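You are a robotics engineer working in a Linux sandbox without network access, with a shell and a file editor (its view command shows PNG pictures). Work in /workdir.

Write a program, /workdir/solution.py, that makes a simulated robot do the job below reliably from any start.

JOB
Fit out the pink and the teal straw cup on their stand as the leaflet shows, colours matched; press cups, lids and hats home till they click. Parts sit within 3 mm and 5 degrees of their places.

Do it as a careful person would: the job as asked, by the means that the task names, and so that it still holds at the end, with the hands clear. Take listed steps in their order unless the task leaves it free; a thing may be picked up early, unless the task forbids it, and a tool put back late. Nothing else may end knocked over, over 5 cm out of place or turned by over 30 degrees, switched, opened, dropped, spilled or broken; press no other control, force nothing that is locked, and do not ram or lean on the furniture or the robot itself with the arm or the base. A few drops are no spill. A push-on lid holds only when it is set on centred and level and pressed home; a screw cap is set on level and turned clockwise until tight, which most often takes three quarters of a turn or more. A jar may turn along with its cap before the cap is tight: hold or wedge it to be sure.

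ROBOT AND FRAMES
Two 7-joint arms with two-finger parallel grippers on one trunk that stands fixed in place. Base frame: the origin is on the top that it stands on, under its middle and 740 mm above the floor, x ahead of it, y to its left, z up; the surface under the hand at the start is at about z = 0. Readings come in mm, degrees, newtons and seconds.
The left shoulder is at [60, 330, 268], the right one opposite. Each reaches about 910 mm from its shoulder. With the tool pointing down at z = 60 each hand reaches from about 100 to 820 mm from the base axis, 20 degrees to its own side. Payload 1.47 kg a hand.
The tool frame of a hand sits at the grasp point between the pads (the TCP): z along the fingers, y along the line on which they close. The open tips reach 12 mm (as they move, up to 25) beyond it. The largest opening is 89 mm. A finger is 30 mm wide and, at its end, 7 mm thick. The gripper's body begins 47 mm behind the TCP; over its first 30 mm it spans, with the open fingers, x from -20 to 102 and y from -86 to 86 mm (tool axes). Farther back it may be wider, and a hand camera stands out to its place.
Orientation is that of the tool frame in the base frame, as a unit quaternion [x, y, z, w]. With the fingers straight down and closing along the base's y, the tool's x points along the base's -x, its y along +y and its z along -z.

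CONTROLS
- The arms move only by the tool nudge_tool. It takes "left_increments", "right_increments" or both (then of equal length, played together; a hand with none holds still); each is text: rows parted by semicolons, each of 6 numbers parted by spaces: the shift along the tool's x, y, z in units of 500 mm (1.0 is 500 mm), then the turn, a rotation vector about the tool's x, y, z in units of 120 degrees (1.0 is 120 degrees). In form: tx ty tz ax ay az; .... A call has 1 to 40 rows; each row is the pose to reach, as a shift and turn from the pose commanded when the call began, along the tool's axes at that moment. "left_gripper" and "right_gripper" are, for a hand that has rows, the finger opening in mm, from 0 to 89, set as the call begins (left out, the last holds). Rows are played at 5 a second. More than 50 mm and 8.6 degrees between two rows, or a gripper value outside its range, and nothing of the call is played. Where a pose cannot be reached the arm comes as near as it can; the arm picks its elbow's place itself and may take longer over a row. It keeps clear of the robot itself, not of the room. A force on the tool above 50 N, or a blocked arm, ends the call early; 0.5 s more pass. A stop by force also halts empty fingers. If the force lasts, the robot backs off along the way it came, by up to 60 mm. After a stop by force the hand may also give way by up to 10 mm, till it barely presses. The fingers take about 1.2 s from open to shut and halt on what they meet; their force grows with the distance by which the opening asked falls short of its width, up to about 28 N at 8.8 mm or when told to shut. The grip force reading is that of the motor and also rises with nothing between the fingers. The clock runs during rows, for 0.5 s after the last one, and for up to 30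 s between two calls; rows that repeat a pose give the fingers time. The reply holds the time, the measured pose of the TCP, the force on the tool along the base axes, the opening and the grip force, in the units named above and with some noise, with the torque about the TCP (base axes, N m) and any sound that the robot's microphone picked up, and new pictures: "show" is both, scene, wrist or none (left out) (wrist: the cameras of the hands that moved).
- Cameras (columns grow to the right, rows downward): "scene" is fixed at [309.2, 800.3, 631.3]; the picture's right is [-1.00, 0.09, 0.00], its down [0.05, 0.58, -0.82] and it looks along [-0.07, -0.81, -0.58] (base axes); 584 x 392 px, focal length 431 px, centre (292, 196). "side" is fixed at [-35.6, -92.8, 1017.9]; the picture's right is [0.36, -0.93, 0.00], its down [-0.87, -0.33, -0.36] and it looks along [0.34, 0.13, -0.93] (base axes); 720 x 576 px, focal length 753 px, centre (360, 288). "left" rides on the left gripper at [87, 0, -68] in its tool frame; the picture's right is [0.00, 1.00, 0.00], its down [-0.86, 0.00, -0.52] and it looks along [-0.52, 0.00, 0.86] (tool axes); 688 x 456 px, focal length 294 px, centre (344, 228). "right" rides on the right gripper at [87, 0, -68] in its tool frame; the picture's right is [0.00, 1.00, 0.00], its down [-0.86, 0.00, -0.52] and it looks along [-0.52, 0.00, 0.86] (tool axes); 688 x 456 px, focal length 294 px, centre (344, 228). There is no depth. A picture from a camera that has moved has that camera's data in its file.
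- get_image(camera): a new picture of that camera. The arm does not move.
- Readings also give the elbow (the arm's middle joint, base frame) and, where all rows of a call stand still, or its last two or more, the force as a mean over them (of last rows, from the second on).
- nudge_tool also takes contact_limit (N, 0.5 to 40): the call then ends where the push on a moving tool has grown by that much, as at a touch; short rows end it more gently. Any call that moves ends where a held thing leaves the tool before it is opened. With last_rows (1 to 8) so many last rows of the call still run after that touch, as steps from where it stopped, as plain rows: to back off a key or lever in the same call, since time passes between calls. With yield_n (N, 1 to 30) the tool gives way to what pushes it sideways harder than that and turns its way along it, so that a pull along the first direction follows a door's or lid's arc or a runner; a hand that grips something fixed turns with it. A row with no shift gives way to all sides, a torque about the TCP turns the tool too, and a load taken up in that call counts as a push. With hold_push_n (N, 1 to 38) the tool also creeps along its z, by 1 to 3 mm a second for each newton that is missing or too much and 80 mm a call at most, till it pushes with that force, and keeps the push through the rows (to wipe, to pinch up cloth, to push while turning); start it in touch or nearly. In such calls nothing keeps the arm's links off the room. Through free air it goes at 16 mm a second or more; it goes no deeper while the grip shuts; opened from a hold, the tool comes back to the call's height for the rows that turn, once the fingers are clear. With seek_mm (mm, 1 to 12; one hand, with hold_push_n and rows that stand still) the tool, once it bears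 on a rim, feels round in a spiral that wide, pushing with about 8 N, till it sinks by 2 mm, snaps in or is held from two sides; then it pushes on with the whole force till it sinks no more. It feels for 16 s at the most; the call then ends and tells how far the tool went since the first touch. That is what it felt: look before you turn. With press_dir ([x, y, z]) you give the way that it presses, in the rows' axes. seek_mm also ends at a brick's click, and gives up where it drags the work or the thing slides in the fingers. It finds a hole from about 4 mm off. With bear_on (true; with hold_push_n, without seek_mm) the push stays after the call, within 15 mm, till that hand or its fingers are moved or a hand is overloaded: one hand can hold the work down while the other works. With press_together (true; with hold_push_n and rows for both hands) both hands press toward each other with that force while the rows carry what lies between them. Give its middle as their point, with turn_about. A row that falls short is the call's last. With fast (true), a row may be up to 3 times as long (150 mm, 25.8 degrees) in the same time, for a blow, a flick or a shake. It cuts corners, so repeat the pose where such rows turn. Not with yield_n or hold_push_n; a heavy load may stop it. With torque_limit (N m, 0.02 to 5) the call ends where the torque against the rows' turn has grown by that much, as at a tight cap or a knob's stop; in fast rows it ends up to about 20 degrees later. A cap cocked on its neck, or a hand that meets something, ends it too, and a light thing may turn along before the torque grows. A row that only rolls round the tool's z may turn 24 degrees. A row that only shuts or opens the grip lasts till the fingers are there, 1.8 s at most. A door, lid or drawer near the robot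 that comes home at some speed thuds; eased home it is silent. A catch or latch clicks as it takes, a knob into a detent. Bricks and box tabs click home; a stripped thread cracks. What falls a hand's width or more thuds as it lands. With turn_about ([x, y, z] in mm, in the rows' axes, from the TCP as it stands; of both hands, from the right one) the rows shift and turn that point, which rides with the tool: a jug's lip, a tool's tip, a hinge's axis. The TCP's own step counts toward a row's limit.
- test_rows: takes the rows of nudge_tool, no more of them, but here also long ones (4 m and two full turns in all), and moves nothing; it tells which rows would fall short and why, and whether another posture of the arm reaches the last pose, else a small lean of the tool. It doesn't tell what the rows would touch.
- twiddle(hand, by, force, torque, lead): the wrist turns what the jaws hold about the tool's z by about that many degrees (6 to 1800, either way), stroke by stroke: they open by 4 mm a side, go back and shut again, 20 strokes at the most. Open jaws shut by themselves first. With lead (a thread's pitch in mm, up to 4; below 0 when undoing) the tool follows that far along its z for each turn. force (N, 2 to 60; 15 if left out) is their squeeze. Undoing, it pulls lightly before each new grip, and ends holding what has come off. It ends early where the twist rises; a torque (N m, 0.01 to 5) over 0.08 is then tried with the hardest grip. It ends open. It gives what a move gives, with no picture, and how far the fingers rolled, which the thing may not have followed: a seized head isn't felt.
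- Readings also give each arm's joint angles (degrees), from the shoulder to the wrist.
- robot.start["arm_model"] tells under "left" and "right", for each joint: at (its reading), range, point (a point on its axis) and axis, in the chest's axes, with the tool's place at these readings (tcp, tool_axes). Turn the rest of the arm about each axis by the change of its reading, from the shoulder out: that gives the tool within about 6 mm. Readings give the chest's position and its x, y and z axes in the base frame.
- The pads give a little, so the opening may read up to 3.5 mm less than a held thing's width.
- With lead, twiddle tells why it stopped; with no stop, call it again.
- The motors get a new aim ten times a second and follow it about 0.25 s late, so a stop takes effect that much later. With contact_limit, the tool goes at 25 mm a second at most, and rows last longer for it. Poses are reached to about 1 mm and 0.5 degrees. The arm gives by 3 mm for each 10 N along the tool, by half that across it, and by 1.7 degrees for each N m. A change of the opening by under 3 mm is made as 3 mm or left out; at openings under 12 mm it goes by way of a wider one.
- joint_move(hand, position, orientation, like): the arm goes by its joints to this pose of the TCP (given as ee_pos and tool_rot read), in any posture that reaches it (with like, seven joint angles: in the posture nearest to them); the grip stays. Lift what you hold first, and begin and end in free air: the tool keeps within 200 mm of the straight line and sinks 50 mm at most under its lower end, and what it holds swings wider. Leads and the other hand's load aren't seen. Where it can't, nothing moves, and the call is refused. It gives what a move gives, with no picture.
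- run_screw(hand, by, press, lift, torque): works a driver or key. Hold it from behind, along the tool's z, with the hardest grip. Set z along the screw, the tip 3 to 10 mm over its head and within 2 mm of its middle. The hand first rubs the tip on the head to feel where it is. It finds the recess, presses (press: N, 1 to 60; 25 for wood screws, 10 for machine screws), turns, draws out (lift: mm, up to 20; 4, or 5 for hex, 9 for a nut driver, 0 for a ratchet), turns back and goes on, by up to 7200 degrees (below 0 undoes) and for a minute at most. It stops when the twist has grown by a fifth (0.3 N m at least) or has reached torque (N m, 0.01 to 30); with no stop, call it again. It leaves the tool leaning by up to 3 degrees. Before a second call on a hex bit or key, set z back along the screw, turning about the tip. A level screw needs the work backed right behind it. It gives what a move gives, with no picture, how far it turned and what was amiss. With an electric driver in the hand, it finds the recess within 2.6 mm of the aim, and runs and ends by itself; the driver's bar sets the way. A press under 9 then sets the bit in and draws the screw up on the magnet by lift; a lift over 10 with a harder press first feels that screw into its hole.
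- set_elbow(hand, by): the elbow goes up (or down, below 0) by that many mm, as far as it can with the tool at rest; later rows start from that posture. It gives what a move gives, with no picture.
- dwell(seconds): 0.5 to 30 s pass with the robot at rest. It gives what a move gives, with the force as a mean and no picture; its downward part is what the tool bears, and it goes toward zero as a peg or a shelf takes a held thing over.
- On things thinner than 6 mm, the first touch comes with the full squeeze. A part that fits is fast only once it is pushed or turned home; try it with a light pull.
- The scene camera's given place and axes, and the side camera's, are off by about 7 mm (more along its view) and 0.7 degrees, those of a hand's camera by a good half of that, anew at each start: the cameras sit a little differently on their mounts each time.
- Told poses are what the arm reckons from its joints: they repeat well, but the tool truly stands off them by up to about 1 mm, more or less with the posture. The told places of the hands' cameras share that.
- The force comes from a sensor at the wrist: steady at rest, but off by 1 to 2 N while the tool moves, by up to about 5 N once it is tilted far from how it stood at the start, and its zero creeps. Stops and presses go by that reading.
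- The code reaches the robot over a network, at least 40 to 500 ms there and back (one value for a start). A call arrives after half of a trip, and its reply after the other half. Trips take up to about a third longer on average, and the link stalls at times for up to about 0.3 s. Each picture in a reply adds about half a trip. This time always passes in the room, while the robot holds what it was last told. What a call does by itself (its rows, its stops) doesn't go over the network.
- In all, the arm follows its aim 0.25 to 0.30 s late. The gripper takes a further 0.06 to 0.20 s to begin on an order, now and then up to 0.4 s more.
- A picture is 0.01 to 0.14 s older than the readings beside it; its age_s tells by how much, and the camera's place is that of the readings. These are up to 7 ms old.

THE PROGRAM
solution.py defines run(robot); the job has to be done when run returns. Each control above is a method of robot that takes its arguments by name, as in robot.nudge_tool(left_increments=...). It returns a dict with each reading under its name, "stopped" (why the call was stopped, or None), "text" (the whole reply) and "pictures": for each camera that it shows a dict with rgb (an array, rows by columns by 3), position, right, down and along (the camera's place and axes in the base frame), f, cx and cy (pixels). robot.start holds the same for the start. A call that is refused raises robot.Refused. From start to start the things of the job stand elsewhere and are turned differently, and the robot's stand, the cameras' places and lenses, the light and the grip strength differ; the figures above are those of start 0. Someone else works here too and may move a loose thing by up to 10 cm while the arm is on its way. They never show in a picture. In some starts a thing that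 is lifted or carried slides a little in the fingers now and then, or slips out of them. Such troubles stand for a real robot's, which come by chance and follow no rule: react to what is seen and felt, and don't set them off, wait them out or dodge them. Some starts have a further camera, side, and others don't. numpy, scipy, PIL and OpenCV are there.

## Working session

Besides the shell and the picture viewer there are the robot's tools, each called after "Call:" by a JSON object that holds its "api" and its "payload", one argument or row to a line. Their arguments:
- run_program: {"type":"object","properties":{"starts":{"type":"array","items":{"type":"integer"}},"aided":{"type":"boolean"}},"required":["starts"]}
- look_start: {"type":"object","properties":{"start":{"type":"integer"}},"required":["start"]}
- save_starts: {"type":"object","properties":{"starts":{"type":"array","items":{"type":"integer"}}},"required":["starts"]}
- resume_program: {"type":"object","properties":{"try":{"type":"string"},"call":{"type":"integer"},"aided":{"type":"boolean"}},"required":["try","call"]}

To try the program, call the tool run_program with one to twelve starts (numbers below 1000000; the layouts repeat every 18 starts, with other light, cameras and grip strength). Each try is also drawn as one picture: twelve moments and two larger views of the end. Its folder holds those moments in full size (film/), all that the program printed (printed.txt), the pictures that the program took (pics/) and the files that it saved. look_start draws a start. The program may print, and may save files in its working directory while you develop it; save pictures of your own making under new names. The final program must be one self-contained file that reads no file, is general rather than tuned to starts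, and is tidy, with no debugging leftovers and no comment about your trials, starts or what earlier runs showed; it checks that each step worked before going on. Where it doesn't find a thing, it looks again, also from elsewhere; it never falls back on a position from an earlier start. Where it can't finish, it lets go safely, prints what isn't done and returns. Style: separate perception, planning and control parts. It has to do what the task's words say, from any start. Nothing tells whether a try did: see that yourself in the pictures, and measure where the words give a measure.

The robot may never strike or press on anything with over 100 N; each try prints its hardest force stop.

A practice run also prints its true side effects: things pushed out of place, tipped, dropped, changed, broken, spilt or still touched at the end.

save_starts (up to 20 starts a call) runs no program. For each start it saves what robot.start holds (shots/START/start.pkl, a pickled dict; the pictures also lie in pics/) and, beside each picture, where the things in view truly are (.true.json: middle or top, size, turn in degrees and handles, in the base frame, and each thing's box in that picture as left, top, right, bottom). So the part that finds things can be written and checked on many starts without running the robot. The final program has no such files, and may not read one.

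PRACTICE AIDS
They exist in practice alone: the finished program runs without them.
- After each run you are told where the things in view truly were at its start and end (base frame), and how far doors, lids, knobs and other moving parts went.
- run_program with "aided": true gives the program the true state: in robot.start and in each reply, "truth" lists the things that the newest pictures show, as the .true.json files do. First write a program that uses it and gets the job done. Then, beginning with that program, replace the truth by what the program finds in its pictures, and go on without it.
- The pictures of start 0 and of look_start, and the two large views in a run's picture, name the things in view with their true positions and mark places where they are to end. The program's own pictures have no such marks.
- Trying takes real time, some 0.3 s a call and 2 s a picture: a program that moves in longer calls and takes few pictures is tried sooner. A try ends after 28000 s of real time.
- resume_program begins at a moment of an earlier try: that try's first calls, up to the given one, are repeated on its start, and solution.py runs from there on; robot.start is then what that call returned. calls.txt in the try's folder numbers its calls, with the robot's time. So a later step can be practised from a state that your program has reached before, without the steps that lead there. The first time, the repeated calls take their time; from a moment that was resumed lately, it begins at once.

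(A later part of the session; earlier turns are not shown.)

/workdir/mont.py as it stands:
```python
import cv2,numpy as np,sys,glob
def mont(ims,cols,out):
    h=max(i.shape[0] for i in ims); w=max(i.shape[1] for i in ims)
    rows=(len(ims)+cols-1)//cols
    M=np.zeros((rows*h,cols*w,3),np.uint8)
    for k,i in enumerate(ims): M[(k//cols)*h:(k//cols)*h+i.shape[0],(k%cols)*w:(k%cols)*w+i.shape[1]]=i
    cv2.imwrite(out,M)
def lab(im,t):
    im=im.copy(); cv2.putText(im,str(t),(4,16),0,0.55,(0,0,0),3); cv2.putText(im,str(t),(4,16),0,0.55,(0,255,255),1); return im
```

```bash
cd /workdir; cut -c1-260 runs/014_start16/dev.txt
```

```text
#26 search 16 15
#26 survey <boardt [328.3, 330.7, 31.7] t0.0 h0> <boardp [309.6, -241.3, 31.7] t0.0 h-10> <boott [243.2, 255.7, 20.7] t0.0 h-11> <handlesp [401.9, -206.6, 40.9] t0.0 h80> <handlest [413.6, 280.6, 40.8] t0.0 h90> <lidp [309.6, -211.1, 17.3] t0.0 h-6> <bootp [23
#27 === GRASP <bootp [238.3, -153.0, 21.0] t0.0 h-0>  cost 4.2 w59.6 open78 lean 15/15 grip [-15.0, -0.0, 33.8] cpu 48
#30 still <stand [302.1, 54.1, 12.5] t0.0 h-65> <stand [302.3, 54.0, 12.7] t0.1 h-65> [0.68/548]
#30 still <bootp [238.3, -153.0, 21.0] t0.0 h-0> <bootp [238.8, -153.2, 21.3] t0.1 h-0> [0.91/192]
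#30 still <cupp [313.4, -292.9, 34.4] t90.0 h81> <cupp [313.5, -292.8, 35.4] t89.0 h81> [0.61/123]
#30 still <handlesp [401.9, -206.6, 40.9] t0.0 h80> <handlesp [402.4, -206.4, 41.2] t0.1 h80> [0.83/241]
#30 still <lidp [309.6, -211.1, 17.3] t0.0 h-6> <lidp [310.7, -211.0, 17.4] t0.0 h-6> [0.89/110]
#30 still <charm [220.4, -226.3, 20.9] t0.0 h20> <charm [221.4, -226.8, 20.9] t0.0 h20> [0.71/214]
#30 still <hatp [206.8, -300.8, 22.9] t0.0 h5> <hatp [208.6, -300.7, 22.8] t0.0 h5> [0.55/78]
#34 still <bootp [238.8, -153.2, 21.3] t0.1 h-0> <bootp [238.3, -153.0, 21.9] t0.3 h-0> [0.86/458]
#44 held [-0.32, -0.48, 0.06, -0.27, 0.2, -0.09] [0.53/266] true [274.0, 115.0, 162.0] t0 y-105.0
#44 still <stand [302.3, 54.0, 12.7] t0.1 h-65> <stand [301.8, 54.4, 12.7] t0.1 h-65> [0.89/430]
#51 held [0.37, -0.44, -0.36, 0.06, -0.05, -0.13] [0.53/370] true [274.0, 115.0, 56.0] t0 y-105.0
#51 lineup <bootp [274.1, 114.2, 56.2] t0.2 h-5> true [274.0, 115.0, 56.0] t0 y-105.0 [0.53/371] [0.66/1000] <stand [302.6, 53.9, 12.8] t0.1 h-65> true [302.0, 54.0, 13.0] t0 y-65.0
#54 felt 0.6
#60 result <bootp [274.3, 115.8, 29.6] t0.5 h-5> true [274.0, 116.0, 29.0] t0 y-105.0 off [0.31, 0.22, 0.49, 0.4, 0.48, -0.0] [0.67/382]
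#62 === GRASP <boott [243.2, 255.7, 20.7] t0.0 h0>  cost 3.7 w59.6 open78 lean 30/30 grip [19.2, -0.0, 32.8] cpu 56
#66 still <boott [243.2, 255.7, 20.7] t0.0 h0> <boott [244.0, 254.2, 20.8] t0.1 h0> [0.87/270]
#66 still <charm [238.1, 330.8, 21.2] t0.0 h30> <charm [239.1, 329.3, 21.1] t0.0 h30> [0.73/235]
#66 still <hatt [179.3, 396.9, 7.5] t105.2 h148> <hatt [180.8, 395.0, 7.3] t104.5 h146> [0.58/69]
#70 still <boott [244.0, 254.2, 20.8] t0.1 h0> <boott [244.0, 254.2, 21.1] t0.2 h0> [0.81/515]
#80 held [-0.59, 0.37, 0.29, -0.21, 0.05, 0.01] [0.77/211] true [331.0, -8.0, 163.0] t0 y-125.0
#80 still <stand [302.7, 54.0, 12.5] t0.0 h-65> <stand [301.8, 53.0, 12.5] t0.0 h-65> [0.81/434]
#88 held [-0.61, 0.29, -0.12, -0.02, 0.06, 0.02] [0.68/295] true [331.0, -7.0, 55.0] t0 y-125.0
#88 lineup <boott [330.2, -7.0, 55.7] t0.3 h-35> true [331.0, -7.0, 55.0] t0 y-125.0 [0.67/291] [0.45/764] <stand [301.2, 53.0, 12.9] t0.0 h-64> true [302.0, 54.0, 13.0] t0 y-65.0
#91 felt 0.1
#97 result <boott [330.6, -8.7, 29.7] t0.4 h-35> true [331.0, -8.0, 29.0] t0 y-125.0 off [0.27, -0.56, 0.31, -0.29, 0.17, -0.0] [0.69/357]
#99 === GRASP <cupp [313.5, -292.8, 35.4] t89.0 h-9>  cost 5.8 w53.6 open72 lean 32/60 grip [-41.2, 0.0, 40.4] cpu 71
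#104 still <cupp [313.5, -292.8, 35.4] t89.0 h-9> <cupp [311.9, -292.8, 36.0] t91.6 h171> [0.08/285]
#119 still <stand [301.4, 53.2, 12.5] t0.0 h-65> <stand [302.1, 54.6, 12.3] t0.0 h-65> [0.72/1250]
#119 still <cupp [313.5, -292.8, 35.4] t89.0 h-9> <cupp [315.0, -290.4, 35.7] t88.5 h3> [0.21/424]
#119 still <handlesp [402.4, -206.4, 41.2] t0.1 h80> <handlesp [401.7, -206.2, 41.4] t0.1 h80> [0.79/572]
#119 still <handlest [413.6, 280.6, 40.8] t0.0 h90> <handlest [413.9, 281.3, 40.8] t0.1 h90> [0.82/199]
#119 still <lidp [310.7, -211.0, 17.4] t0.0 h-6> <lidp [309.5, -209.6, 17.4] t0.0 h-6> [0.82/261]
#119 still <lidt [323.3, 300.7, 17.1] t0.0 h-19> <lidt [323.5, 301.7, 17.0] t0.0 h-19> [0.79/171]
#119 still <strawp [383.0, -345.6, 90.6] t0.0 h33> <strawp [382.7, -344.4, 90.5] t0.1 h33> [0.79/124]
#119 still <charm [239.1, 329.3, 21.1] t0.0 h30> <charm [238.4, 331.6, 21.2] t0.0 h30> [0.61/154]
#119 still <charm [221.4, -226.8, 20.9] t0.0 h20> <charm [220.2, -225.6, 21.1] t0.0 h20> [0.64/491]
#119 still <hatp [208.6, -300.7, 22.8] t0.0 h5> <hatp [206.7, -299.9, 23.0] t0.0 h5> [0.46/152]
#119 search [('cup', 6), ('cup', 7)] <cupp [317.4, -265.9, 34.0] t89.3 h81>
#119 TROUBLE Mishap('the cup is not where it was')
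#119 === GRASP <cupp [317.4, -265.9, 34.0] t90.0 h-9>  cost 6.8 w53.6 open72 lean 15/75 grip [-58.9, -0.0, 33.7] cpu 86
#122 still <cupp [317.4, -265.9, 34.0] t90.0 h-9> <cupp [315.8, -265.9, 33.5] t90.2 h104> [0.60/252]
#122 still <handlesp [401.7, -206.2, 41.4] t0.1 h80> <handlesp [401.5, -206.4, 41.6] t0.0 h80> [0.76/355]
#122 still <lidp [309.5, -209.6, 17.4] t0.0 h-6> <lidp [309.2, -210.0, 17.6] t0.0 h-6> [0.83/115]
#122 still <strawp [382.7, -344.4, 90.5] t0.1 h33> <strawp [381.8, -345.8, 90.9] t0.1 h33> [0.78/131]
#122 still <charm [220.2, -225.6, 21.1] t0.0 h20> <charm [218.8, -225.9, 21.1] t0.0 h20> [0.64/148]
#122 still <hatp [206.7, -299.9, 23.0] t0.0 h5> <hatp [206.4, -300.1, 23.0] t0.0 h5> [0.51/68]
#126 still <cupp [315.8, -265.9, 33.5] t90.2 h104> <cupp [316.5, -266.0, 35.2] t90.4 h116> [0.56/548]
#138 held [1.0, -1.2, -0.64, -0.75, -0.69, -0.03] [0.36/316] true [275.0, 115.0, 207.0] t0 y-92.0
#146 held [0.61, -0.3, 0.49, -0.01, -0.07, -0.06] [0.47/422] true [275.0, 115.0, 117.0] t0 y-92.0
#146 lineup <cupp [275.0, 115.1, 118.2] t0.9 h145> true [275.0, 115.0, 117.0] t0 y-92.0 [0.45/417] [0.67/489] [0.48/235] <bootp [275.6, 115.3, 28.5] t0.0 h-5> true [274.0, 116.0, 29.0] t0 y-105.0
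#149 felt 2.1
#152 pushed 2.2 False
#158 result <cupp [275.7, 115.2, 79.4] t0.5 h145> true [275.0, 116.0, 79.0] t0 y-90.0 off [-0.18, -0.11, 1.51, -0.05, -0.48, 0.0] [0.64/414]
#165 touch 1.1
#167 pressed -6.0 [0.5, 0.9, 20.7] True
#197 still <stand [303.0, 53.7, 12.5] t0.0 h-65> <stand [302.7, 54.3, 12.2] t0.0 h-65> [0.71/1000]
#197 still <handlesp [401.5, -206.4, 41.6] t0.0 h80> <handlesp [401.7, -206.3, 41.5] t0.1 h80> [0.80/602]
#197 still <handlest [413.9, 281.3, 40.8] t0.1 h90> <handlest [414.4, 280.6, 40.9] t0.1 h90> [0.75/547]
#197 still <lidp [309.2, -210.0, 17.6] t0.0 h-6> <lidp [309.3, -209.9, 17.5] t0.0 h-6> [0.90/259]
#197 still <lidt [323.5, 301.7, 17.0] t0.0 h-19> <lidt [324.6, 300.8, 16.7] t0.0 h-19> [0.83/252]
#197 still <strawp [381.8, -345.8, 90.9] t0.1 h33> <strawp [382.8, -345.3, 90.8] t0.1 h33> [0.80/215]
#197 still <strawt [418.5, 421.1, 89.9] t0.3 h15> <strawt [420.2, 421.3, 90.0] t0.3 h15> [0.68/270]
#197 still <charm [238.4, 331.6, 21.2] t0.0 h30> <charm [239.2, 331.1, 21.0] t0.0 h30> [0.72/502]
#197 still <charm [218.8, -225.9, 21.1] t0.0 h20> <charm [219.9, -226.0, 21.1] t0.0 h20> [0.68/467]
#197 still <hatt [180.8, 395.0, 7.3] t104.5 h146> <hatt [180.6, 397.4, 6.9] t105.4 h148> [0.66/159]
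#197 still <hatp [206.4, -300.1, 23.0] t0.0 h5> <hatp [206.4, -300.3, 23.0] t0.0 h5> [0.45/149]
#197 search [('cup', 7)] <cupt [334.4, 405.5, 64.8] t0.3 h-7>
#197 === GRASP <cupt [334.4, 405.5, 64.8] t0.0 h0>  cost 3.1 w53.6 open72 lean 0/0 grip [0.0, -0.0, 93.4] cpu 96
#200 still <cupt [334.4, 405.5, 64.8] t0.0 h0> <cupt [334.4, 405.6, 64.6] t0.0 h0> [0.38/270]
#200 still <handlest [414.4, 280.6, 40.9] t0.1 h90> <handlest [413.6, 280.2, 41.2] t0.1 h90> [0.81/311]
#200 still <lidt [324.6, 300.8, 16.7] t0.0 h-19> <lidt [323.9, 300.0, 16.7] t0.0 h-19> [0.90/106]
#200 still <strawt [420.2, 421.3, 90.0] t0.3 h15> <strawt [423.0, 423.5, 90.0] t0.3 h15> [0.89/39]
#200 still <hatt [180.6, 397.4, 6.9] t105.4 h148> <hatt [179.2, 396.3, 7.1] t104.7 h148> [0.67/96]
#204 still <cupt [334.4, 405.6, 64.6] t0.0 h0> <cupt [334.4, 405.9, 64.5] t0.1 h0> [0.38/548]
#214 held [-0.19, -0.24, 2.04, -0.09, -0.08, -0.01] [0.52/276] true [330.0, -8.0, 209.0] t0 y-155.0
#214 still <stand [302.7, 54.3, 12.2] t0.0 h-65> <stand [302.8, 54.9, 12.3] t0.0 h-65> [0.73/363]
#221 held [-0.83, -0.03, -0.04, 0.04, 0.19, -0.06] [0.61/383] true [330.0, -9.0, 119.0] t0 y-155.0
#221 lineup <cupt [329.9, -8.8, 119.2] t0.1 h-65> true [330.0, -9.0, 119.0] t0 y-155.0 [0.62/386] [0.58/734] [0.55/245] <boott [331.2, -8.3, 29.1] t0.0 h-35> true [331.0, -8.0, 29.0] t0 y-125.0
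#224 felt 1.0
#227 pushed 1.0 False
#233 result <cupt [331.7, -8.3, 79.8] t0.2 h-65> true [331.0, -8.0, 79.0] t0 y-155.0 off [-0.12, -0.13, 1.45, 0.13, 0.15, 0.0] [0.62/421]
#240 touch 1.9
#242 pressed 0.6 [-2.4, 0.7, 5.5] True
#244 === GRASP <handlesp [401.7, -206.3, 41.5] t0.1 h80>  cost 2.8 w57.9 open76 lean 0/0 grip [0.0, -0.0, 67.3] cpu 99
#247 still <handlesp [401.7, -206.3, 41.5] t0.1 h80> <handlesp [401.0, -206.1, 41.7] t0.1 h80> [0.75/290]
#247 still <lidp [309.3, -209.9, 17.5] t0.0 h-6> <lidp [308.6, -209.9, 17.9] t0.1 h-6> [0.83/132]
#247 still <charm [219.9, -226.0, 21.1] t0.0 h20> <charm [218.4, -225.5, 21.2] t0.1 h20> [0.71/265]
#251 still <handlesp [401.0, -206.1, 41.7] t0.1 h80> <handlesp [401.0, -205.9, 41.7] t0.2 h80> [0.74/602]
#262 held [-0.08, 0.55, -0.1, 0.02, 0.19, 0.01] [0.65/343] true [278.0, 115.0, 174.0] t0 y-65.0
#262 still <stand [302.0, 53.9, 12.5] t0.0 h-65> <stand [301.1, 54.2, 12.5] t0.0 h-65> [0.75/291]
#271 held [0.17, 0.35, -0.77, -0.06, 0.05, -0.12] [0.60/548] true [277.0, 116.0, 135.0] t0 y-65.0
#271 lineup <handlesp [276.7, 116.2, 135.9] t0.3 h115> true [277.0, 116.0, 135.0] t0 y-65.0 [0.60/546] [0.71/657] [0.32/564] <cupp [275.1, 115.9, 78.3] t0.0 h145> true [273.0, 116.0, 78.0] t0 y-92.0
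#274 felt 17.6
#280 held [-0.03, 0.11, -0.13, 0.05, -0.0, 0.01] [0.61/548] true [275.0, 115.0, 135.0] t0 y-65.0
#280 lineup <handlesp [275.0, 115.4, 135.7] t0.1 h115> true [275.0, 115.0, 135.0] t0 y-65.0 [0.61/547] [0.70/678] [0.50/572] <cupp [273.1, 116.4, 78.3] t0.1 h145> true [273.0, 116.0, 78.0] t0 y-92.0
#283 felt -0.2
#289 result <handlesp [272.9, 116.5, 99.9] t0.6 h115> true [273.0, 116.0, 100.0] t0 y-65.0 off [-0.41, -0.01, -0.82, 0.48, 0.55, 0.07] [0.53/391]
#290 === GRASP <handlest [413.6, 280.2, 41.2] t0.1 h90>  cost 3.9 w57.9 open76 lean 0/0 grip [0.0, -0.0, 67.3] cpu 103
#295 still <handlest [413.6, 280.2, 41.2] t0.1 h90> <handlest [413.5, 280.4, 41.2] t0.1 h90> [0.72/279]
#295 still <lidt [323.9, 300.0, 16.7] t0.0 h-19> <lidt [322.9, 300.7, 16.7] t0.0 h-19> [0.71/126]
#295 still <strawt [420.2, 421.3, 90.0] t0.3 h15> <strawt [418.1, 425.2, 90.0] t0.3 h15> [0.79/60]
#295 still <charm [239.2, 331.1, 21.0] t0.0 h30> <charm [237.6, 330.4, 21.0] t0.1 h30> [0.72/220]
#299 still <handlest [413.5, 280.4, 41.2] t0.1 h90> <handlest [413.6, 280.4, 41.3] t0.2 h90> [0.73/581]
#310 held [-0.18, -0.12, 0.35, 0.05, 0.27, 0.05] [0.42/344] true [331.0, -7.0, 175.0] t1 y-65.0
#310 still <stand [301.4, 54.1, 12.5] t0.0 h-65> <stand [302.1, 52.7, 12.3] t0.0 h-65> [0.68/332]
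#320 held [-0.67, 0.31, -0.7, 0.08, 0.36, -0.07] [0.51/467] true [331.0, -8.0, 136.0] t0 y-65.0
#320 lineup <handlest [331.0, -8.1, 136.6] t0.6 h115> true [331.0, -8.0, 136.0] t0 y-65.0 [0.51/468] [0.63/744] [0.54/574] <cupt [331.5, -8.1, 78.4] t0.2 h-65> true [331.0, -8.0, 78.0] t0 y-156.0
#323 felt -0.4
#329 result <handlest [331.6, -8.2, 99.7] t0.4 h115> true [332.0, -8.0, 100.0] t0 y-65.0 off [0.25, 0.42, -1.07, 0.67, 0.08, 0.15] [0.43/387]
#330 === GRASP <lidp [308.6, -209.9, 17.9] t0.1 h0>  cost 3.9 w56.8 open75 lean 15/15 grip [11.1, 0.0, 29.0] cpu 116
#335 still <lidp [308.6, -209.9, 17.9] t0.1 h0> <lidp [309.9, -210.1, 18.1] t0.1 h0> [0.90/137]
#335 still <strawp [382.8, -345.3, 90.8] t0.1 h33> <strawp [382.8, -347.0, 90.8] t0.1 h33> [0.96/65]
#335 still <charm [218.4, -225.5, 21.2] t0.1 h20> <charm [220.0, -226.5, 21.2] t0.1 h20> [0.59/181]
#335 still <hatp [206.4, -300.3, 23.0] t0.0 h5> <hatp [207.6, -300.5, 23.0] t0.0 h5> [0.47/66]
#339 still <lidp [309.9, -210.1, 18.1] t0.1 h0> <lidp [309.8, -209.7, 18.4] t0.2 h-0> [0.91/295]
#349 held [-0.28, -0.03, 0.03, -0.4, -0.03, -0.02] [0.70/159] true [274.0, 115.0, 162.0] t0 y-60.0
#349 still <stand [301.7, 53.4, 12.5] t0.0 h-65> <stand [302.2, 54.4, 12.9] t0.0 h-65> [0.70/397]
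#356 held [0.27, 0.25, 0.01, 0.06, 0.03, -0.03] [0.60/253] true [274.0, 115.0, 161.0] t0 y-60.0
#356 lineup <lidp [274.1, 115.8, 162.1] t0.3 h40> true [274.0, 115.0, 161.0] t0 y-60.0 [0.61/254] [0.65/674] [0.47/458] <cupp [273.8, 117.5, 78.7] t0.2 h145> true [273.0, 117.0, 78.0] t0 y-92.0
#359 felt 1.3
#362 pushed 0.2 True
#368 result <lidp [274.6, 118.2, 137.6] t7.1 h40> true [273.0, 115.0, 136.0] t0 y-60.0 off [0.05, 1.45, 0.35, -6.69, 2.86, 0.18] [0.50/262]
#368 TROUBLE Mishap('the lid does not sit right')
#369 === GRASP <lidp [274.6, 118.2, 137.6] t7.1 h68>  cost 3.1 w56.8 open75 lean 7/0 grip [0.0, -0.0, 27.9] cpu 119
#372 still <stand [303.1, 54.5, 12.8] t0.1 h-65> <stand [303.8, 53.3, 13.1] t0.1 h-65> [0.73/371]
#372 still <lidp [274.6, 118.2, 137.6] t7.1 h68> <lidp [275.2, 116.8, 137.9] t7.4 h69> [0.65/162]
#376 still <lidp [275.2, 116.8, 137.9] t7.4 h69> <lidp [275.4, 116.9, 138.1] t7.2 h70> [0.65/324]
#385 held [-0.53, -1.58, -0.49, 6.1, -4.24, -0.02] [0.78/137] true [273.0, 114.0, 161.0] t7 y-75.0
#385 still <stand [303.8, 53.3, 13.1] t0.1 h-65> <stand [303.4, 53.1, 13.4] t0.1 h-65> [0.58/377]
#392 held [-0.64, -0.52, -0.79, -0.33, 0.25, -0.06] [0.74/246] true [273.0, 113.0, 161.0] t7 y-75.0
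#392 lineup <lidp [272.9, 113.2, 161.4] t7.1 h55> true [273.0, 113.0, 161.0] t7 y-75.0 [0.74/254] [0.59/776] [0.21/447] <cupp [275.8, 117.2, 77.9] t0.1 h145> true [277.0, 119.0, 102.0] t7 y-107.0
#392 TROUBLE Mishap('the lid and its place are not as expected')
#399 held [0.38, -0.77, 0.65, -0.39, 0.06, -0.03] [0.74/146] true [275.0, 117.0, 161.0] t0 y-150.0
#399 still <stand [302.2, 53.4, 13.2] t0.0 h-65> <stand [302.9, 52.4, 13.3] t0.0 h-65> [0.68/285]
#401 held [-0.03, -0.16, 0.02, -0.04, 0.02, -0.03] [0.74/147] true [275.0, 117.0, 161.0] t0 y-150.0
#401 lineup <lidp [276.3, 116.6, 162.4] t0.2 h-20> true [275.0, 117.0, 161.0] t0 y-150.0 [0.74/148] [0.69/291] [0.26/256] <cupp [275.1, 116.8, 78.2] t0.1 h145> true [275.0, 118.0, 103.0] t0 y178.0
#404 felt 1.2
#407 pushed 1.3 False
#411 result <lidp [274.5, 115.7, 137.7] t0.2 h-20> true [274.0, 117.0, 136.0] t0 y-150.0 off [-1.29, 0.65, 1.09, -0.12, 0.11, 0.0] [0.77/164]
#415 touch 0.9
#417 pressed 1.0 [0.1, 0.3, 0.1] False
#421 touch 0.8
#423 pressed 0.9 [-0.1, 0.7, 2.3] False
#427 touch 0.7
#429 pressed 1.3 [0.2, 0.7, -0.2] False
#430 === GRASP <lidt [322.9, 300.7, 16.7] t0.0 h0>  cost 3.1 w56.8 open75 lean 15/15 grip [-11.1, -0.0, 29.0] cpu 138
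#433 still <lidt [322.9, 300.7, 16.7] t0.0 h0> <lidt [324.0, 300.5, 16.6] t0.0 h0> [0.89/117]
#433 still <strawt [418.1, 425.2, 90.0] t0.3 h15> <strawt [418.1, 425.2, 90.0] t0.3 h15> [0.00/0]
#433 still <charm [237.6, 330.4, 21.0] t0.1 h30> <charm [238.3, 330.5, 21.0] t0.1 h30> [0.69/239]
#433 still <hatt [179.2, 396.3, 7.1] t104.7 h148> <hatt [179.4, 397.0, 7.1] t104.5 h148> [0.69/91]
#437 still <lidt [324.0, 300.5, 16.6] t0.0 h0> <lidt [324.1, 300.5, 16.8] t0.1 h0> [0.78/271]
#447 held [-0.36, 0.31, 0.86, 0.15, -0.23, 0.03] [0.55/152] true [330.0, -8.0, 162.0] t0 y-110.0
#447 still <stand [302.8, 52.3, 12.5] t0.0 h-65> <stand [303.1, 53.9, 12.6] t0.0 h-65> [0.75/359]
#452 held [-0.34, -0.31, 0.03, -0.26, -0.07, -0.01] [0.50/245] true [330.0, -8.0, 162.0] t0 y-110.0
#452 lineup <lidt [330.6, -8.3, 162.9] t0.5 h-20> true [330.0, -8.0, 162.0] t0 y-110.0 [0.51/237] [0.64/737] [0.57/365] <cupt [331.6, -8.4, 78.0] t0.2 h-65> true [331.0, -8.0, 78.0] t0 y-156.0
#455 felt 2.1
#458 pushed 0.7 True
#464 result <lidt [331.4, -7.8, 137.1] t0.8 h-20> true [331.0, -7.0, 136.0] t0 y-110.0 off [0.16, 0.02, 0.89, -0.57, -0.5, 0.0] [0.63/256]
#465 === GRASP <strawp [382.8, -347.0, 90.8] t0.1 h0>  cost 2.2 w8 open26 lean 0/0 grip [0.0, 0.0, 156.9] cpu 141
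#468 still <strawp [382.8, -347.0, 90.8] t0.1 h0> <strawp [382.3, -344.7, 90.7] t0.1 h0> [0.63/98]
#468 still <charm [220.0, -226.5, 21.2] t0.1 h20> <charm [219.4, -225.9, 21.2] t0.1 h20> [0.52/148]
#468 still <hatp [207.6, -300.5, 23.0] t0.0 h5> <hatp [206.9, -300.2, 23.0] t0.0 h5> [0.48/56]
#472 still <strawp [382.3, -344.7, 90.7] t0.1 h0> <strawp [381.8, -344.2, 90.4] t0.1 h0> [0.62/201]
#483 held [5.12, 3.35, -0.83, 1.46, -2.74, -0.12] [0.72/86] true [277.0, 116.0, 246.0] t0 y-30.0
#483 still <stand [301.9, 53.5, 12.5] t0.0 h-65> <stand [301.4, 52.0, 12.7] t0.0 h-65> [0.66/281]
#491 held [-4.71, -2.59, 1.76, -1.48, 2.76, -0.07] [0.73/176] true [277.0, 116.0, 246.0] t0 y-30.0
#491 lineup <strawp [276.5, 116.4, 247.0] t0.1 h70> true [277.0, 116.0, 246.0] t0 y-30.0 [0.70/178] [0.66/680] [0.58/423] <lidp [273.9, 115.1, 136.9] t0.1 h-20> true [274.0, 115.0, 136.0] t0 y-150.0
#494 felt 0.5
#500 result <strawp [274.3, 115.3, 112.0] t0.3 h70> true [274.0, 115.0, 113.0] t0 y-30.0 off [0.33, -0.09, -1.25, -0.1, -0.1, -0.0] [0.61/121]
#502 === GRASP <strawt [418.1, 425.2, 90.0] t0.3 h-0>  cost 2.8 w8 open26 lean 0/0 grip [0.0, -0.0, 156.9] cpu 143
#508 still <strawt [418.1, 425.2, 90.0] t0.3 h-0> <strawt [418.0, 422.7, 89.8] t0.2 h-0> [0.72/98]
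#508 still <charm [238.3, 330.5, 21.0] t0.1 h30> <charm [237.1, 330.2, 21.1] t0.1 h30> [0.70/256]
#512 still <strawt [418.0, 422.7, 89.8] t0.2 h-0> <strawt [417.9, 422.8, 89.6] t0.3 h-0> [0.72/194]
#524 held [2.93, 1.21, 0.43, 0.31, -0.74, -0.02] [0.67/77] true [328.0, -7.0, 247.0] t0 y-170.0
#524 still <stand [301.6, 53.8, 12.5] t0.0 h-65> <stand [303.2, 54.9, 12.4] t0.0 h-65> [0.70/301]
#532 held [-5.46, -1.29, 12.65, -0.33, 1.14, -0.06] [0.56/162] true [328.0, -7.0, 247.0] t0 y-170.0
#532 lineup <strawt [329.2, -7.2, 259.7] t0.6 h-80> true [328.0, -7.0, 247.0] t0 y-170.0 [0.57/159] [0.63/618] [0.51/432] <lidt [330.9, -7.4, 136.6] t0.1 h-20> true [331.0, -7.0, 136.0] t0 y-110.0
#535 felt 12.7
#538 pushed 12.7 False
#544 result <strawt [329.3, -7.9, 111.6] t1.3 h-80> true [330.0, -8.0, 113.0] t0 y-170.0 off [-0.7, -0.15, -1.31, -0.01, 1.11, 0.0] [0.53/126]
#547 === GRASP <charm [219.4, -225.9, 21.2] t0.1 h20>  cost 5.4 w37.9 open56 lean 0/0 grip [0.0, 0.0, 26.0] cpu 147
#551 still <charm [219.4, -225.9, 21.2] t0.1 h20> <charm [220.3, -226.5, 21.2] t0.1 h20> [0.72/224]
#551 still <hatp [206.9, -300.2, 23.0] t0.0 h5> <hatp [207.6, -300.9, 23.0] t0.0 h5> [0.64/62]
#555 still <charm [220.3, -226.5, 21.2] t0.1 h20> <charm [220.6, -226.3, 21.4] t0.1 h20> [0.74/503]
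#565 held [-0.26, 0.18, 1.07, -0.31, -0.11, -0.02] [0.63/284] true [274.0, 116.0, 218.0] t0 y-65.0
#565 still <stand [302.3, 54.2, 12.5] t0.0 h-65> <stand [302.0, 52.4, 12.4] t0.0 h-65> [0.73/239]
#571 held [-0.28, 0.01, -0.37, 0.07, 0.06, 0.02] [0.64/420] true [274.0, 116.0, 218.0] t0 y-65.0
#571 lineup <charm [273.8, 115.7, 218.6] t0.2 h55> true [274.0, 116.0, 218.0] t0 y-65.0 [0.63/417] [0.71/340] [0.43/431] [0.53/108] <strawp [273.6, 115.1, 112.9] t0.4 h70> true [274.0, 115.0, 113.0] t0 y-30.0
#574 felt 0.7
#580 result <charm [273.0, 114.5, 149.1] t0.2 h55> true [274.0, 114.0, 149.0] t0 y-65.0 off [-0.35, -0.67, -0.38, 0.43, -0.26, -0.08] [0.69/420]
#583 === GRASP <charm [237.1, 330.2, 21.1] t0.1 h30>  cost 9.4 w37.9 open56 lean 0/0 grip [0.0, -0.0, 26.0] cpu 152
#588 still <charm [237.1, 330.2, 21.1] t0.1 h30> <charm [238.3, 330.5, 21.1] t0.1 h30> [0.78/217]
#588 still <hatt [179.4, 397.0, 7.1] t104.5 h148> <hatt [179.6, 396.7, 7.5] t104.4 h148> [0.79/100]
#592 still <charm [238.3, 330.5, 21.1] t0.1 h30> <charm [238.3, 330.6, 21.2] t0.1 h30> [0.79/488]
#600 REFUSED joint_move it found no way there; nothing moved
#602 REFUSED joint_move it found no way there; nothing moved
#607 held [0.3, 0.57, -0.13, 1.01, -0.32, -0.06] [0.44/285] true [330.0, -8.0, 217.0] t2 y-5.0
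#607 still <stand [301.9, 52.6, 12.5] t0.0 h-65> <stand [302.4, 54.0, 12.5] t0.0 h-65> [0.71/364]
#614 held [-0.0, 0.04, -0.11, 0.11, -0.02, 0.0] [0.44/326] true [330.0, -8.0, 217.0] t2 y-5.0
#614 lineup <charm [329.9, -7.6, 217.6] t1.4 h115> true [330.0, -8.0, 217.0] t2 y-5.0 [0.45/329] [0.70/634] [0.55/477] [0.39/94] <strawt [328.9, -7.9, 113.0] t1.0 h-80> true [330.0, -8.0, 113.0] t0 y-170.0
#617 felt 0.5
#623 result <charm [329.3, -8.2, 149.6] t0.2 h115> true [330.0, -8.0, 149.0] t0 y-5.0 off [-0.55, -0.29, 0.08, 0.59, -0.17, 0.03] [0.66/413]
#624 === GRASP <hatp [207.6, -300.9, 23.0] t0.0 h-0>  cost 9.8 w19 open37 lean 30/30 grip [12.6, -0.0, 25.7] cpu 157
#628 still <hatp [207.6, -300.9, 23.0] t0.0 h-0> <hatp [208.4, -300.6, 23.0] t0.0 h0> [0.46/88]
#632 still <hatp [208.4, -300.6, 23.0] t0.0 h0> <hatp [208.4, -300.1, 23.1] t0.0 h-0> [0.49/198]
#643 held [2.42, -0.17, 0.57, -0.21, -0.78, -0.02] [0.56/87] true [274.0, 115.0, 226.0] t0 y-119.0
#652 held [-0.67, 0.18, -0.59, -0.13, -0.02, -0.01] [0.50/112] true [274.0, 115.0, 226.0] t0 y-119.0
#652 lineup <hatp [275.0, 115.2, 226.7] t1.3 h-20> true [274.0, 115.0, 226.0] t0 y-119.0 [0.51/111] [0.69/435] [0.44/485] [0.62/112] <strawp [273.9, 115.3, 112.9] t0.4 h70> true [274.0, 115.0, 113.0] t0 y-30.0
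#655 felt 3.8
#658 pushed 2.8 True
#664 result <hatp [275.6, 114.3, 199.7] t1.2 h-20> true [275.0, 114.0, 199.0] t2 y-119.0 off [0.59, 0.13, 2.81, 0.58, -0.51, -0.01] [0.60/196]
#665 === GRASP <hatt [179.6, 396.7, 7.5] t104.4 h-122>  cost 5.9 w19 open37 lean 59/45 grip [-8.8, -0.0, 21.7] cpu 162
#669 still <hatt [179.6, 396.7, 7.5] t104.4 h-122> <hatt [178.8, 396.6, 7.3] t104.7 h-122> [0.81/50]
#673 still <hatt [178.8, 396.6, 7.3] t104.7 h-122> <hatt [179.1, 396.8, 7.1] t104.5 h-122> [0.78/141]
#684 held [4.03, 0.62, 0.37, 0.56, 0.04, 0.0] [0.59/73] true [330.0, -7.0, 227.0] t1 y-100.0
#692 held [0.59, 0.13, -0.28, 0.33, 0.24, 0.0] [0.46/110] true [330.0, -7.0, 227.0] t1 y-100.0
#692 lineup <hatt [336.1, -6.1, 227.3] t0.9 h-170> true [330.0, -7.0, 227.0] t1 y-100.0 [0.45/97] [0.62/395] [0.51/336] [0.46/97] <strawt [329.5, -8.3, 112.8] t0.4 h-80> true [330.0, -8.0, 113.0] t0 y-168.0
#697 held [-1.53, -0.36, -0.02, 0.26, 1.1, -0.01] [0.44/110] true [324.0, -9.0, 227.0] t0 y-100.0
#697 lineup <hatt [331.3, -7.9, 226.2] t1.0 h-170> true [324.0, -9.0, 227.0] t0 y-100.0 [0.44/106] [0.61/374] [0.50/324] [0.49/81] <strawt [329.6, -8.9, 112.9] t1.0 h-80> true [330.0, -8.0, 113.0] t0 y-168.0
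#700 felt 11.0
#706 held [-0.01, 0.07, -0.13, -0.07, -0.03, 0.0] [0.48/101] true [324.0, -8.0, 227.0] t2 y-100.0
#706 lineup <hatt [331.8, -7.4, 226.3] t0.9 h-170> true [324.0, -8.0, 227.0] t2 y-100.0 [0.42/104] [0.63/357] [0.52/328] [0.53/74] <strawt [329.4, -9.0, 112.9] t1.1 h-80> true [330.0, -8.0, 113.0] t0 y-168.0
#709 felt 11.0
#713 felt 11.3
#717 felt 10.8
#721 felt 10.9
#725 felt 10.8
#729 felt 10.7
#733 felt 10.7
#737 felt 10.7
#741 felt 10.7
#745 felt 10.8
#749 felt 10.6
#753 felt 10.4
#757 felt 10.5
#759 TROUBLE Mishap('the hat does not go in')
#766 held [-2.34, -0.54, 0.73, 0.37, -1.05, 0.02] [0.50/80] true [323.0, -9.0, 228.0] t1 y-101.0
#772 held [-0.56, -0.19, 0.07, -0.17, 0.97, -0.01] [0.46/109] true [323.0, -9.0, 228.0] t1 y-101.0
#772 lineup <hatt [326.0, -8.6, 228.0] t1.6 h-170> true [323.0, -9.0, 228.0] t1 y-101.0 [0.46/113] [0.59/362] [0.52/323] [0.52/75] <strawt [330.0, -8.7, 113.0] t0.8 h-80> true [330.0, -8.0, 113.0] t0 y-169.0
#777 held [-3.05, -0.65, 0.11, 0.42, -0.84, 0.02] [0.47/124] true [328.0, -8.0, 226.0] t1 y-101.0
#777 lineup <hatt [327.3, -8.6, 227.1] t0.5 h-170> true [328.0, -8.0, 226.0] t1 y-101.0 [0.55/121] [0.60/385] [0.49/333] [0.49/85] <strawt [329.8, -8.6, 113.0] t0.6 h-80> true [330.0, -8.0, 113.0] t0 y-169.0
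#780 felt 3.0
#783 pushed 2.4 True
#789 result <hatt [330.3, -8.0, 199.3] t2.3 h-170> true [331.0, -8.0, 199.0] t1 y-101.0 off [-1.08, -0.15, 2.31, -1.89, -0.88, 0.03] [0.51/185]
#792 END cpu 168
```

```bash
cd /workdir; cat dv.py ed.py moves.py xp.py; ls runs/014_start16 runs/014_start16/film
```

```text
"""dev helpers"""
import pickle,cv2,numpy as np,time
import sol as M
from sol import *
from mont import *
KN={'boot':'BOOT','cup':'CUP','ring':'HANDLES','lid':'LID','straw':'STRAW','charm':'CHARM','hat':'HAT','stand':'STAND'}
def load(path):
    st,log=pickle.load(open(path,'rb')); L={'left':Lens(),'right':Lens()}; V=[];T=[]
    for l in log:
        p=l[2]; C=pose_of(Rotation.from_matrix(np.array([p['right'],p['down'],p['along']]).T).as_matrix(),p['position'])
        tool=l[4] if len(l)>4 else C@inverse(CAMERA_MOUNT)
        v=View(p,L[l[0]],tool,carried(tool,finger_spheres(l[1]))); v.raw=p['rgb']; v.side=l[0]; V.append(v)
        for t in l[3] or []:
            if not any(o['name']==t['name'] and np.linalg.norm(np.subtract(o['centre'],t['centre']))<30 for o in T): T.append(t)
    return st,V,T,L
def from_truth(t):
    k=t['name'].split()[-1]
    if k not in KN: return None
    sh=getattr(M,KN[k]); col=PINK if 'pink' in t['name'] else TEAL if 'teal' in t['name'] else None
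    P=shift(*t['centre'])@turn(Z,t['yaw'])@turn(Y,t['tilt'])@shift(*-sh.middle)
    return Thing({'ring':'handles'}.get(k,k),sh,P,col)
def overlay(view,things,scene=None,box=None,zoom=4,edges=True,reach=2):
    im=cv2.cvtColor(view.raw if hasattr(view,'raw') else np.clip(view.rgb,0,255).astype(np.uint8),cv2.COLOR_RGB2BGR)
    if box is None: box=(0,0,im.shape[1],im.shape[0])
    x0,y0,x1,y1=[int(round(b)) for b in box]
    A=np.array([[zoom,0,-x0*zoom+(zoom-1)/2],[0,zoom,-y0*zoom+(zoom-1)/2]],float)
    out=cv2.warpAffine(im,A,(int((x1-x0)*zoom),int((y1-y0)*zoom)),flags=cv2.INTER_CUBIC)
    for t in things:
        c=contour_of(t,view,scene or things)
        if not len(c.points): continue
        px=view.project(apply(t.pose,c.points))[0]; f,cl=find_edges(c,reach)
        for p,q,w in zip(px,f,cl):
            P=A@np.r_[p,1]; Q=A@np.r_[q,1]
            if edges and w>0.2: cv2.line(out,tuple((P*16).astype(int)),tuple((Q*16).astype(int)),(0,0,255),1,cv2.LINE_AA,4)
            cv2.circle(out,tuple((P*16).astype(int)),int(16*(0.9 if zoom>=2 else 0.5)),(0,255,255) if w>0.2 else (255,80,0),-1,cv2.LINE_AA,4)
    return out
def crop(view,t,scene,size=340,pad=1.15,**k):
    px=view.project(apply(t.pose,t.shape.edges.point))[0]; c=(px.min(0)+px.max(0))/2; r=max(int(np.ptp(px,axis=0).max()/2*pad),12)
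    c=np.round(c); return overlay(view,[t],scene,(c[0]-r,c[1]-r,c[0]+r,c[1]+r),size/(2*r),**k)
def tw(a,b): return (twist_between(a,b)*[1,1,1,57.3,57.3,57.3]).round(2)
np.set_printoptions(suppress=True,linewidth=160)

def start_views(st,L):
    T={h:pose_of(Rotation.from_quat(st[h+"_tool_rot"]).as_matrix(),st[h+"_ee_pos"]) for h in L}
    return [View(st["pictures"][h],L[h],T[h],carried(T[h],finger_spheres(88.8))) for h in ("left","right")]
    return [View(st['pictures'][h],L[h],pose_of(Rotation.from_quat(st[h+'_tool_rot']).as_matrix(),st[h+'_ee_pos']),88.8) for h in ('left','right')]

import glob
def run_views(run):
    d=glob.glob(f'runs/*{run}*')[0]; return d,{v['call']:v for v in pickle.load(open(d+'/views.pkl','rb'))}
def get_view(run,call,lenses=None):
    d,R=run_views(run); r=R[call]
    f=[x for x in sorted(glob.glob(f'{d}/pics/*.png'),key=lambda x:int(x.split('/')[-1].split('_')[0])) if '/000_' not in x][list(R).index(call)-len(R)]
    rgb=cv2.cvtColor(cv2.imread(f),cv2.COLOR_BGR2RGB)
    lens=Lens(r['error'] if lenses is None else lenses[r['side']],r['gains'])
    v=View({'rgb':rgb,'f':294.1,'cx':344.,'cy':228.},lens,r['tool'],r['screens']); v.raw=rgb; v.side=r['side']; v.truth=r['truth']
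    things=[Thing(n,BOARDS[c] if n=='board' else LEAFLET if n=='leaflet' else KINDS[n].shape,p,c,g) for n,c,p,g in r['things']]
    return v,things
def pick(things,name,colour=None,near=None):
    c=[t for t in things if t.name==name and (colour is None or t.colour==colour)]
    return c[0] if near is None else min(c,key=lambda t:np.linalg.norm(t.middle-near))
def sheet(ims,cols=3):
    h=max(i.shape[0] for i in ims); w=max(i.shape[1] for i in ims)
    ims=[cv2.copyMakeBorder(i,0,h-i.shape[0],0,w-i.shape[1],cv2.BORDER_CONSTANT) for i in ims]
    ims+= [0*ims[0]]*(-len(ims)%cols)
    return np.vstack([np.hstack(ims[k:k+cols]) for k in range(0,len(ims),cols)])
def sub(f,a,b,n=1):
    f='/workdir/src/'+[x for x in __import__('os').listdir('/workdir/src') if x.startswith(f)][0]
    s=open(f).read(); assert a in s,(f,a); open(f,'w').write(s.replace(a,b) if n==0 else s.replace(a,b,n))
def between(f,a,b,new):
    f='/workdir/src/'+[x for x in __import__('os').listdir('/workdir/src') if x.startswith(f)][0]
    s=open(f).read(); i=s.index(a); j=s.index(b,i+1) if b else len(s); open(f,'w').write(s[:i]+new+s[j:])
"""when did loose things truly move (aided runs)"""
from dv import *
import sys
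for run in sys.argv[1:]:
    d,R=run_views(run); last={}
    for c,r in R.items():
        for t in r['truth'] or []:
            k=(t['name'],t['centre'][1]>0 if 'charm' in t['name'] else 0); s=(t['centre'],t['yaw'],t['tilt'])
            if k in last and (np.linalg.norm(np.subtract(s[0],last[k][1][0]))>1.8 or abs(s[1]-last[k][1][1])>3) and s[0][2]<70 and abs(s[0][2]-29)>1.5 and abs(s[0][2]-56)>4: print(run,k[0],last[k],'->',c,s)
            last[k]=(c,s)

class Mini(Arm):
    def __init__(s, robot, side):
        s.robot, s.side, s.load = robot, side, None; s.read(robot.start); s.aim = s.pose
    def show(s, tag=''):
        r = s.reply; print(tag, r['time'], s.pose[:3,3].round(1), s.force, s.width, [l[:90] for l in r['text'].split('\n') if not l.startswith(('time','left','right','chest','head','truth'))])
runs/014_start16:
calls.txt
dev.txt
film
film.png
pics
printed.txt
replies.txt
solution.py
views.pkl

runs/014_start16/film:
00_0s.png
01_37s.png
02_106s.png
03_179s.png
04_255s.png
05_365s.png
06_507s.png
07_697s.png
08_908s.png
09_1119s.png
10_1310s.png
11_1521s.png
```

```bash
cd /workdir; grep -E '^#(16[3-9]|24[0-3]|35[7-9]|36[0-4]|41[3-9]|42[0-4]) ' runs/014_start16/replies.txt | cut -c1-420
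```

```text
#163 joint_move {'hand': 'right'} 354.4 [261.0, 101.6, 256.7] [0.5, -0.3, 0.5] [0.05, 0.01, -0.02] 41.7 0.1  []
#164 joint_move {'hand': 'right'} 356.1 [276.5, 115.7, 186.6] [0.4, 0.0, 0.6] [0.01, 0.05, 0.0] 41.7 0.0  []
#165 nudge_tool {'contact_limit': 4.0, 'right_increments': '7 rows to [0.0, 0.0, 34.0, -0.0, -0.0, -0.0]'} 358.6 [277.5, 115.7, 160.5] [0.3, 0.1, 1.9] [0.03, 0.07, 0.0] 41.7 0.2 STOP stopped in row 7 (right hand): the force on the tool changed by as much as was asked; the commanded pose now lies on the row's line, as far along as the tool got ["stopped in row 7 (right hand): the force on the tool changed by as much a
#166 nudge_tool {'contact_limit': 26, 'right_increments': '10 rows to [0.0, 0.0, 18.2, 0.0, -0.0, -0.0]'} 362.2 [278.3, 120.4, 153.6] [-0.5, 0.2, 21.4] [0.43, 0.17, 0.0] 47.9 13.7  ['heard: snap']
#167 dwell {'seconds': 0.5} 363.6 [277.8, 120.6, 153.4] [0.5, 0.9, 20.7] [0.51, 0.23, 0.02] 48.5 16.5  []
#168 nudge_tool {'right_increments': '6 rows to [-0.0, 0.0, -44.1, 0.0, 0.0, 0.0]'} 365.2 [276.2, 115.0, 168.3] [0.5, 0.3, 0.1] [-0.06, 0.07, -0.02] 41.7 0.0 STOP stopped in row 4 (right hand): the held thing left the tool; the commanded pose is now the measured one ['stopped in row 4 (right hand): the held thing left the tool; the commanded pose is now the measured one']
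#169 nudge_tool {'right_increments': '3 rows to [-0.3, 0.2, -18.1, -0.1, -0.0, 0.0]'} 366.9 [276.3, 114.9, 186.3] [0.1, 0.4, 0.3] [-0.06, 0.01, 0.0] 41.7 0.1  []
#240 nudge_tool {'contact_limit': 4.0, 'left_increments': '7 rows to [-0.0, 0.0, 34.0, 0.0, -0.0, -0.0]'} 503.5 [331.8, -8.4, 161.3] [-0.2, 0.2, 0.7] [-0.04, -0.03, 0.02] 42.0 0.5 STOP stopped in row 7 (left hand): the force on the tool changed by as much as was asked; the commanded pose now lies on the row's line, as far along as the tool got ["stopped in row 7 (left hand): the force on the tool changed by as much a
#241 nudge_tool {'contact_limit': 26, 'left_increments': '10 rows to [0.0, -0.0, 18.2, 0.0, 0.0, 0.0]'} 506.7 [334.6, -10.2, 162.0] [-2.8, 3.8, 10.0] [0.29, 0.11, 0.01] 32.8 2.2 STOP stopped in row 10 (left hand): the force on the tool changed by as much as was asked; the commanded pose now lies on the row's line, as far along as the tool got ['heard: snap', "stopped in row 10 (left hand): the force on the tool chang
#242 dwell {'seconds': 0.5} 508.2 [334.3, -10.5, 160.0] [-2.4, 0.7, 5.5] [0.2, 0.01, 0.05] 42.3 1.3  []
#243 nudge_tool {'left_increments': '4 rows to [0.0, 0.0, -25.2, -0.0, 0.0, 0.0]'} 510.0 [334.1, -9.7, 182.9] [0.2, 0.3, -0.4] [-0.04, 0.01, 0.01] 42.0 0.1  []
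#357 nudge_tool {'right_increments': '2 rows to [3.6, 0.1, 11.7, 0.0, 0.5, 0.2]'} 718.3 [272.3, 113.3, 172.5] [0.4, 0.5, 0.0] [-0.06, 0.07, -0.04] 55.9 22.8  []
#358 dwell {'seconds': 0.5} 719.7 [272.4, 113.3, 172.5] [0.4, 0.5, 0.0] [-0.06, 0.07, -0.05] 55.9 23.3  []
#359 nudge_tool {'contact_limit': 4.0, 'right_increments': '5 rows to [4.8, 0.1, 18.0, 0.0, -0.0, -0.0]'} 721.8 [272.5, 113.7, 161.0] [0.2, 0.6, 1.4] [-0.02, 0.05, -0.04] 55.9 23.6 STOP stopped in row 5 (right hand): the force on the tool changed by as much as was asked; the commanded pose now lies on the row's line, as far along as the tool got ["stopped in row 5 (right hand): the force on the tool changed by as muc
#360 nudge_tool {'contact_limit': 10.0, 'right_increments': '5 rows to [2.1, 0.0, 8.1, -0.0, 0.0, 0.0]'} 724.0 [271.8, 113.4, 159.5] [0.5, 0.4, -0.4] [-0.05, 0.06, -0.05] 55.9 23.4 STOP stopped in row 5 (right hand): the force on the tool changed by as much as was asked; the commanded pose now lies on the row's line, as far along as the tool got ['heard: snap', "stopped in row 5 (right hand): the force on the tool ch
#361 dwell {'seconds': 0.5} 725.6 [271.8, 113.8, 159.9] [0.3, 0.4, -1.4] [-0.05, 0.05, -0.05] 55.9 23.0  []
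#362 nudge_tool {'right_increments': '1 rows to [-0.1, -0.0, -0.4, 0.0, 0.0, 0.0]'} 726.8 [271.8, 113.7, 159.9] [0.4, 0.4, -1.4] [-0.04, 0.07, -0.05] 55.9 23.2  []
#363 nudge_tool {'right_increments': '2 rows to [0.0, 0.0, 0.0, 0.0, 0.0, 0.0]', 'right_gripper': 65.8} 728.6 [271.8, 113.7, 161.0] [0.1, 0.0, 0.4] [0.01, 0.03, -0.04] 65.3 0.1  []
#364 nudge_tool {'right_increments': '5 rows to [-12.6, -0.2, -48.4, 0.0, 0.0, 0.0]'} 730.6 [272.0, 113.9, 211.0] [0.1, 0.3, 0.0] [-0.05, 0.03, -0.04] 65.3 0.0  []
#413 nudge_tool {'left_increments': '2 rows to [0.0, 0.0, 0.0, 0.0, 0.0, 0.0]', 'left_gripper': 30.0} 826.5 [280.5, 115.8, 206.7] [0.0, 0.2, -0.4] [-0.02, -0.01, 0.02] 29.9 0.0  []
#414 joint_move {'hand': 'left'} 828.0 [276.0, 115.3, 197.7] [0.2, 0.3, -0.4] [-0.04, 0.01, 0.02] 29.9 0.1  []
#415 nudge_tool {'contact_limit': 4.0, 'left_increments': '7 rows to [-0.0, 0.0, 34.0, 0.0, 0.0, -0.0]'} 830.4 [276.7, 115.0, 171.3] [-0.2, 0.2, 0.9] [0.0, -0.06, 0.02] 29.9 0.3 STOP stopped in row 7 (left hand): the force on the tool changed by as much as was asked; the commanded pose now lies on the row's line, as far along as the tool got ["stopped in row 7 (left hand): the force on the tool changed by as much as 
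#416 nudge_tool {'contact_limit': 26, 'left_increments': '10 rows to [0.0, 0.0, 18.2, 0.0, 0.0, 0.0]'} 833.2 [278.3, 113.1, 171.4] [0.0, 0.3, 2.3] [-0.04, 0.1, 0.01] 30.4 0.0 STOP stopped in row 9 (left hand): the force on the tool changed by as much as was asked; the commanded pose now lies on the row's line, as far along as the tool got ["stopped in row 9 (left hand): the force on the tool changed by as much as was
#417 dwell {'seconds': 0.5} 834.8 [278.6, 113.3, 171.4] [0.1, 0.3, 0.1] [-0.03, -0.01, 0.02] 29.6 0.0  []
#418 nudge_tool {'left_increments': '4 rows to [0.0, 0.0, -26.2, -0.0, -0.0, -0.0]'} 836.8 [278.1, 112.9, 196.9] [0.3, 0.2, -0.2] [-0.02, 0.03, 0.01] 29.6 0.0  []
#419 nudge_tool {'left_increments': '2 rows to [0.0, 0.0, 0.0, 0.0, 0.0, 0.0]', 'left_gripper': 30.0} 838.2 [278.2, 112.8, 196.9] [0.3, 0.1, -0.2] [-0.01, 0.02, 0.01] 29.6 0.1  []
#420 joint_move {'hand': 'left'} 839.6 [275.9, 114.6, 198.0] [0.2, 0.2, -0.4] [-0.03, 0.0, 0.02] 29.6 0.0  []
#421 nudge_tool {'contact_limit': 4.0, 'left_increments': '7 rows to [0.0, 0.0, 34.0, 0.0, -0.0, -0.0]'} 842.1 [276.5, 115.1, 171.2] [-0.5, 0.2, 0.5] [-0.01, -0.03, 0.02] 29.6 0.1 STOP stopped in row 7 (left hand): the force on the tool changed by as much as was asked; the commanded pose now lies on the row's line, as far along as the tool got ["stopped in row 7 (left hand): the force on the tool changed by as much a
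#422 nudge_tool {'contact_limit': 33, 'left_increments': '12 rows to [0.0, 0.0, 23.1, 0.0, 0.0, 0.0]'} 845.1 [278.7, 112.5, 171.3] [0.1, 0.6, 2.2] [-0.02, 0.03, 0.0] 29.2 0.1 STOP stopped in row 10 (left hand): the force on the tool changed by as much as was asked; the commanded pose now lies on the row's line, as far along as the tool got ["stopped in row 10 (left hand): the force on the tool changed by as much as w
#423 dwell {'seconds': 0.5} 846.6 [278.6, 112.7, 171.3] [-0.1, 0.7, 2.3] [0.0, 0.06, 0.02] 29.2 0.0  []
#424 nudge_tool {'left_increments': '4 rows to [-0.0, 0.0, -26.3, -0.0, 0.0, -0.0]'} 848.4 [277.8, 112.6, 197.2] [0.3, 0.2, -0.5] [-0.03, 0.01, 0.01] 29.6 0.1  []
```

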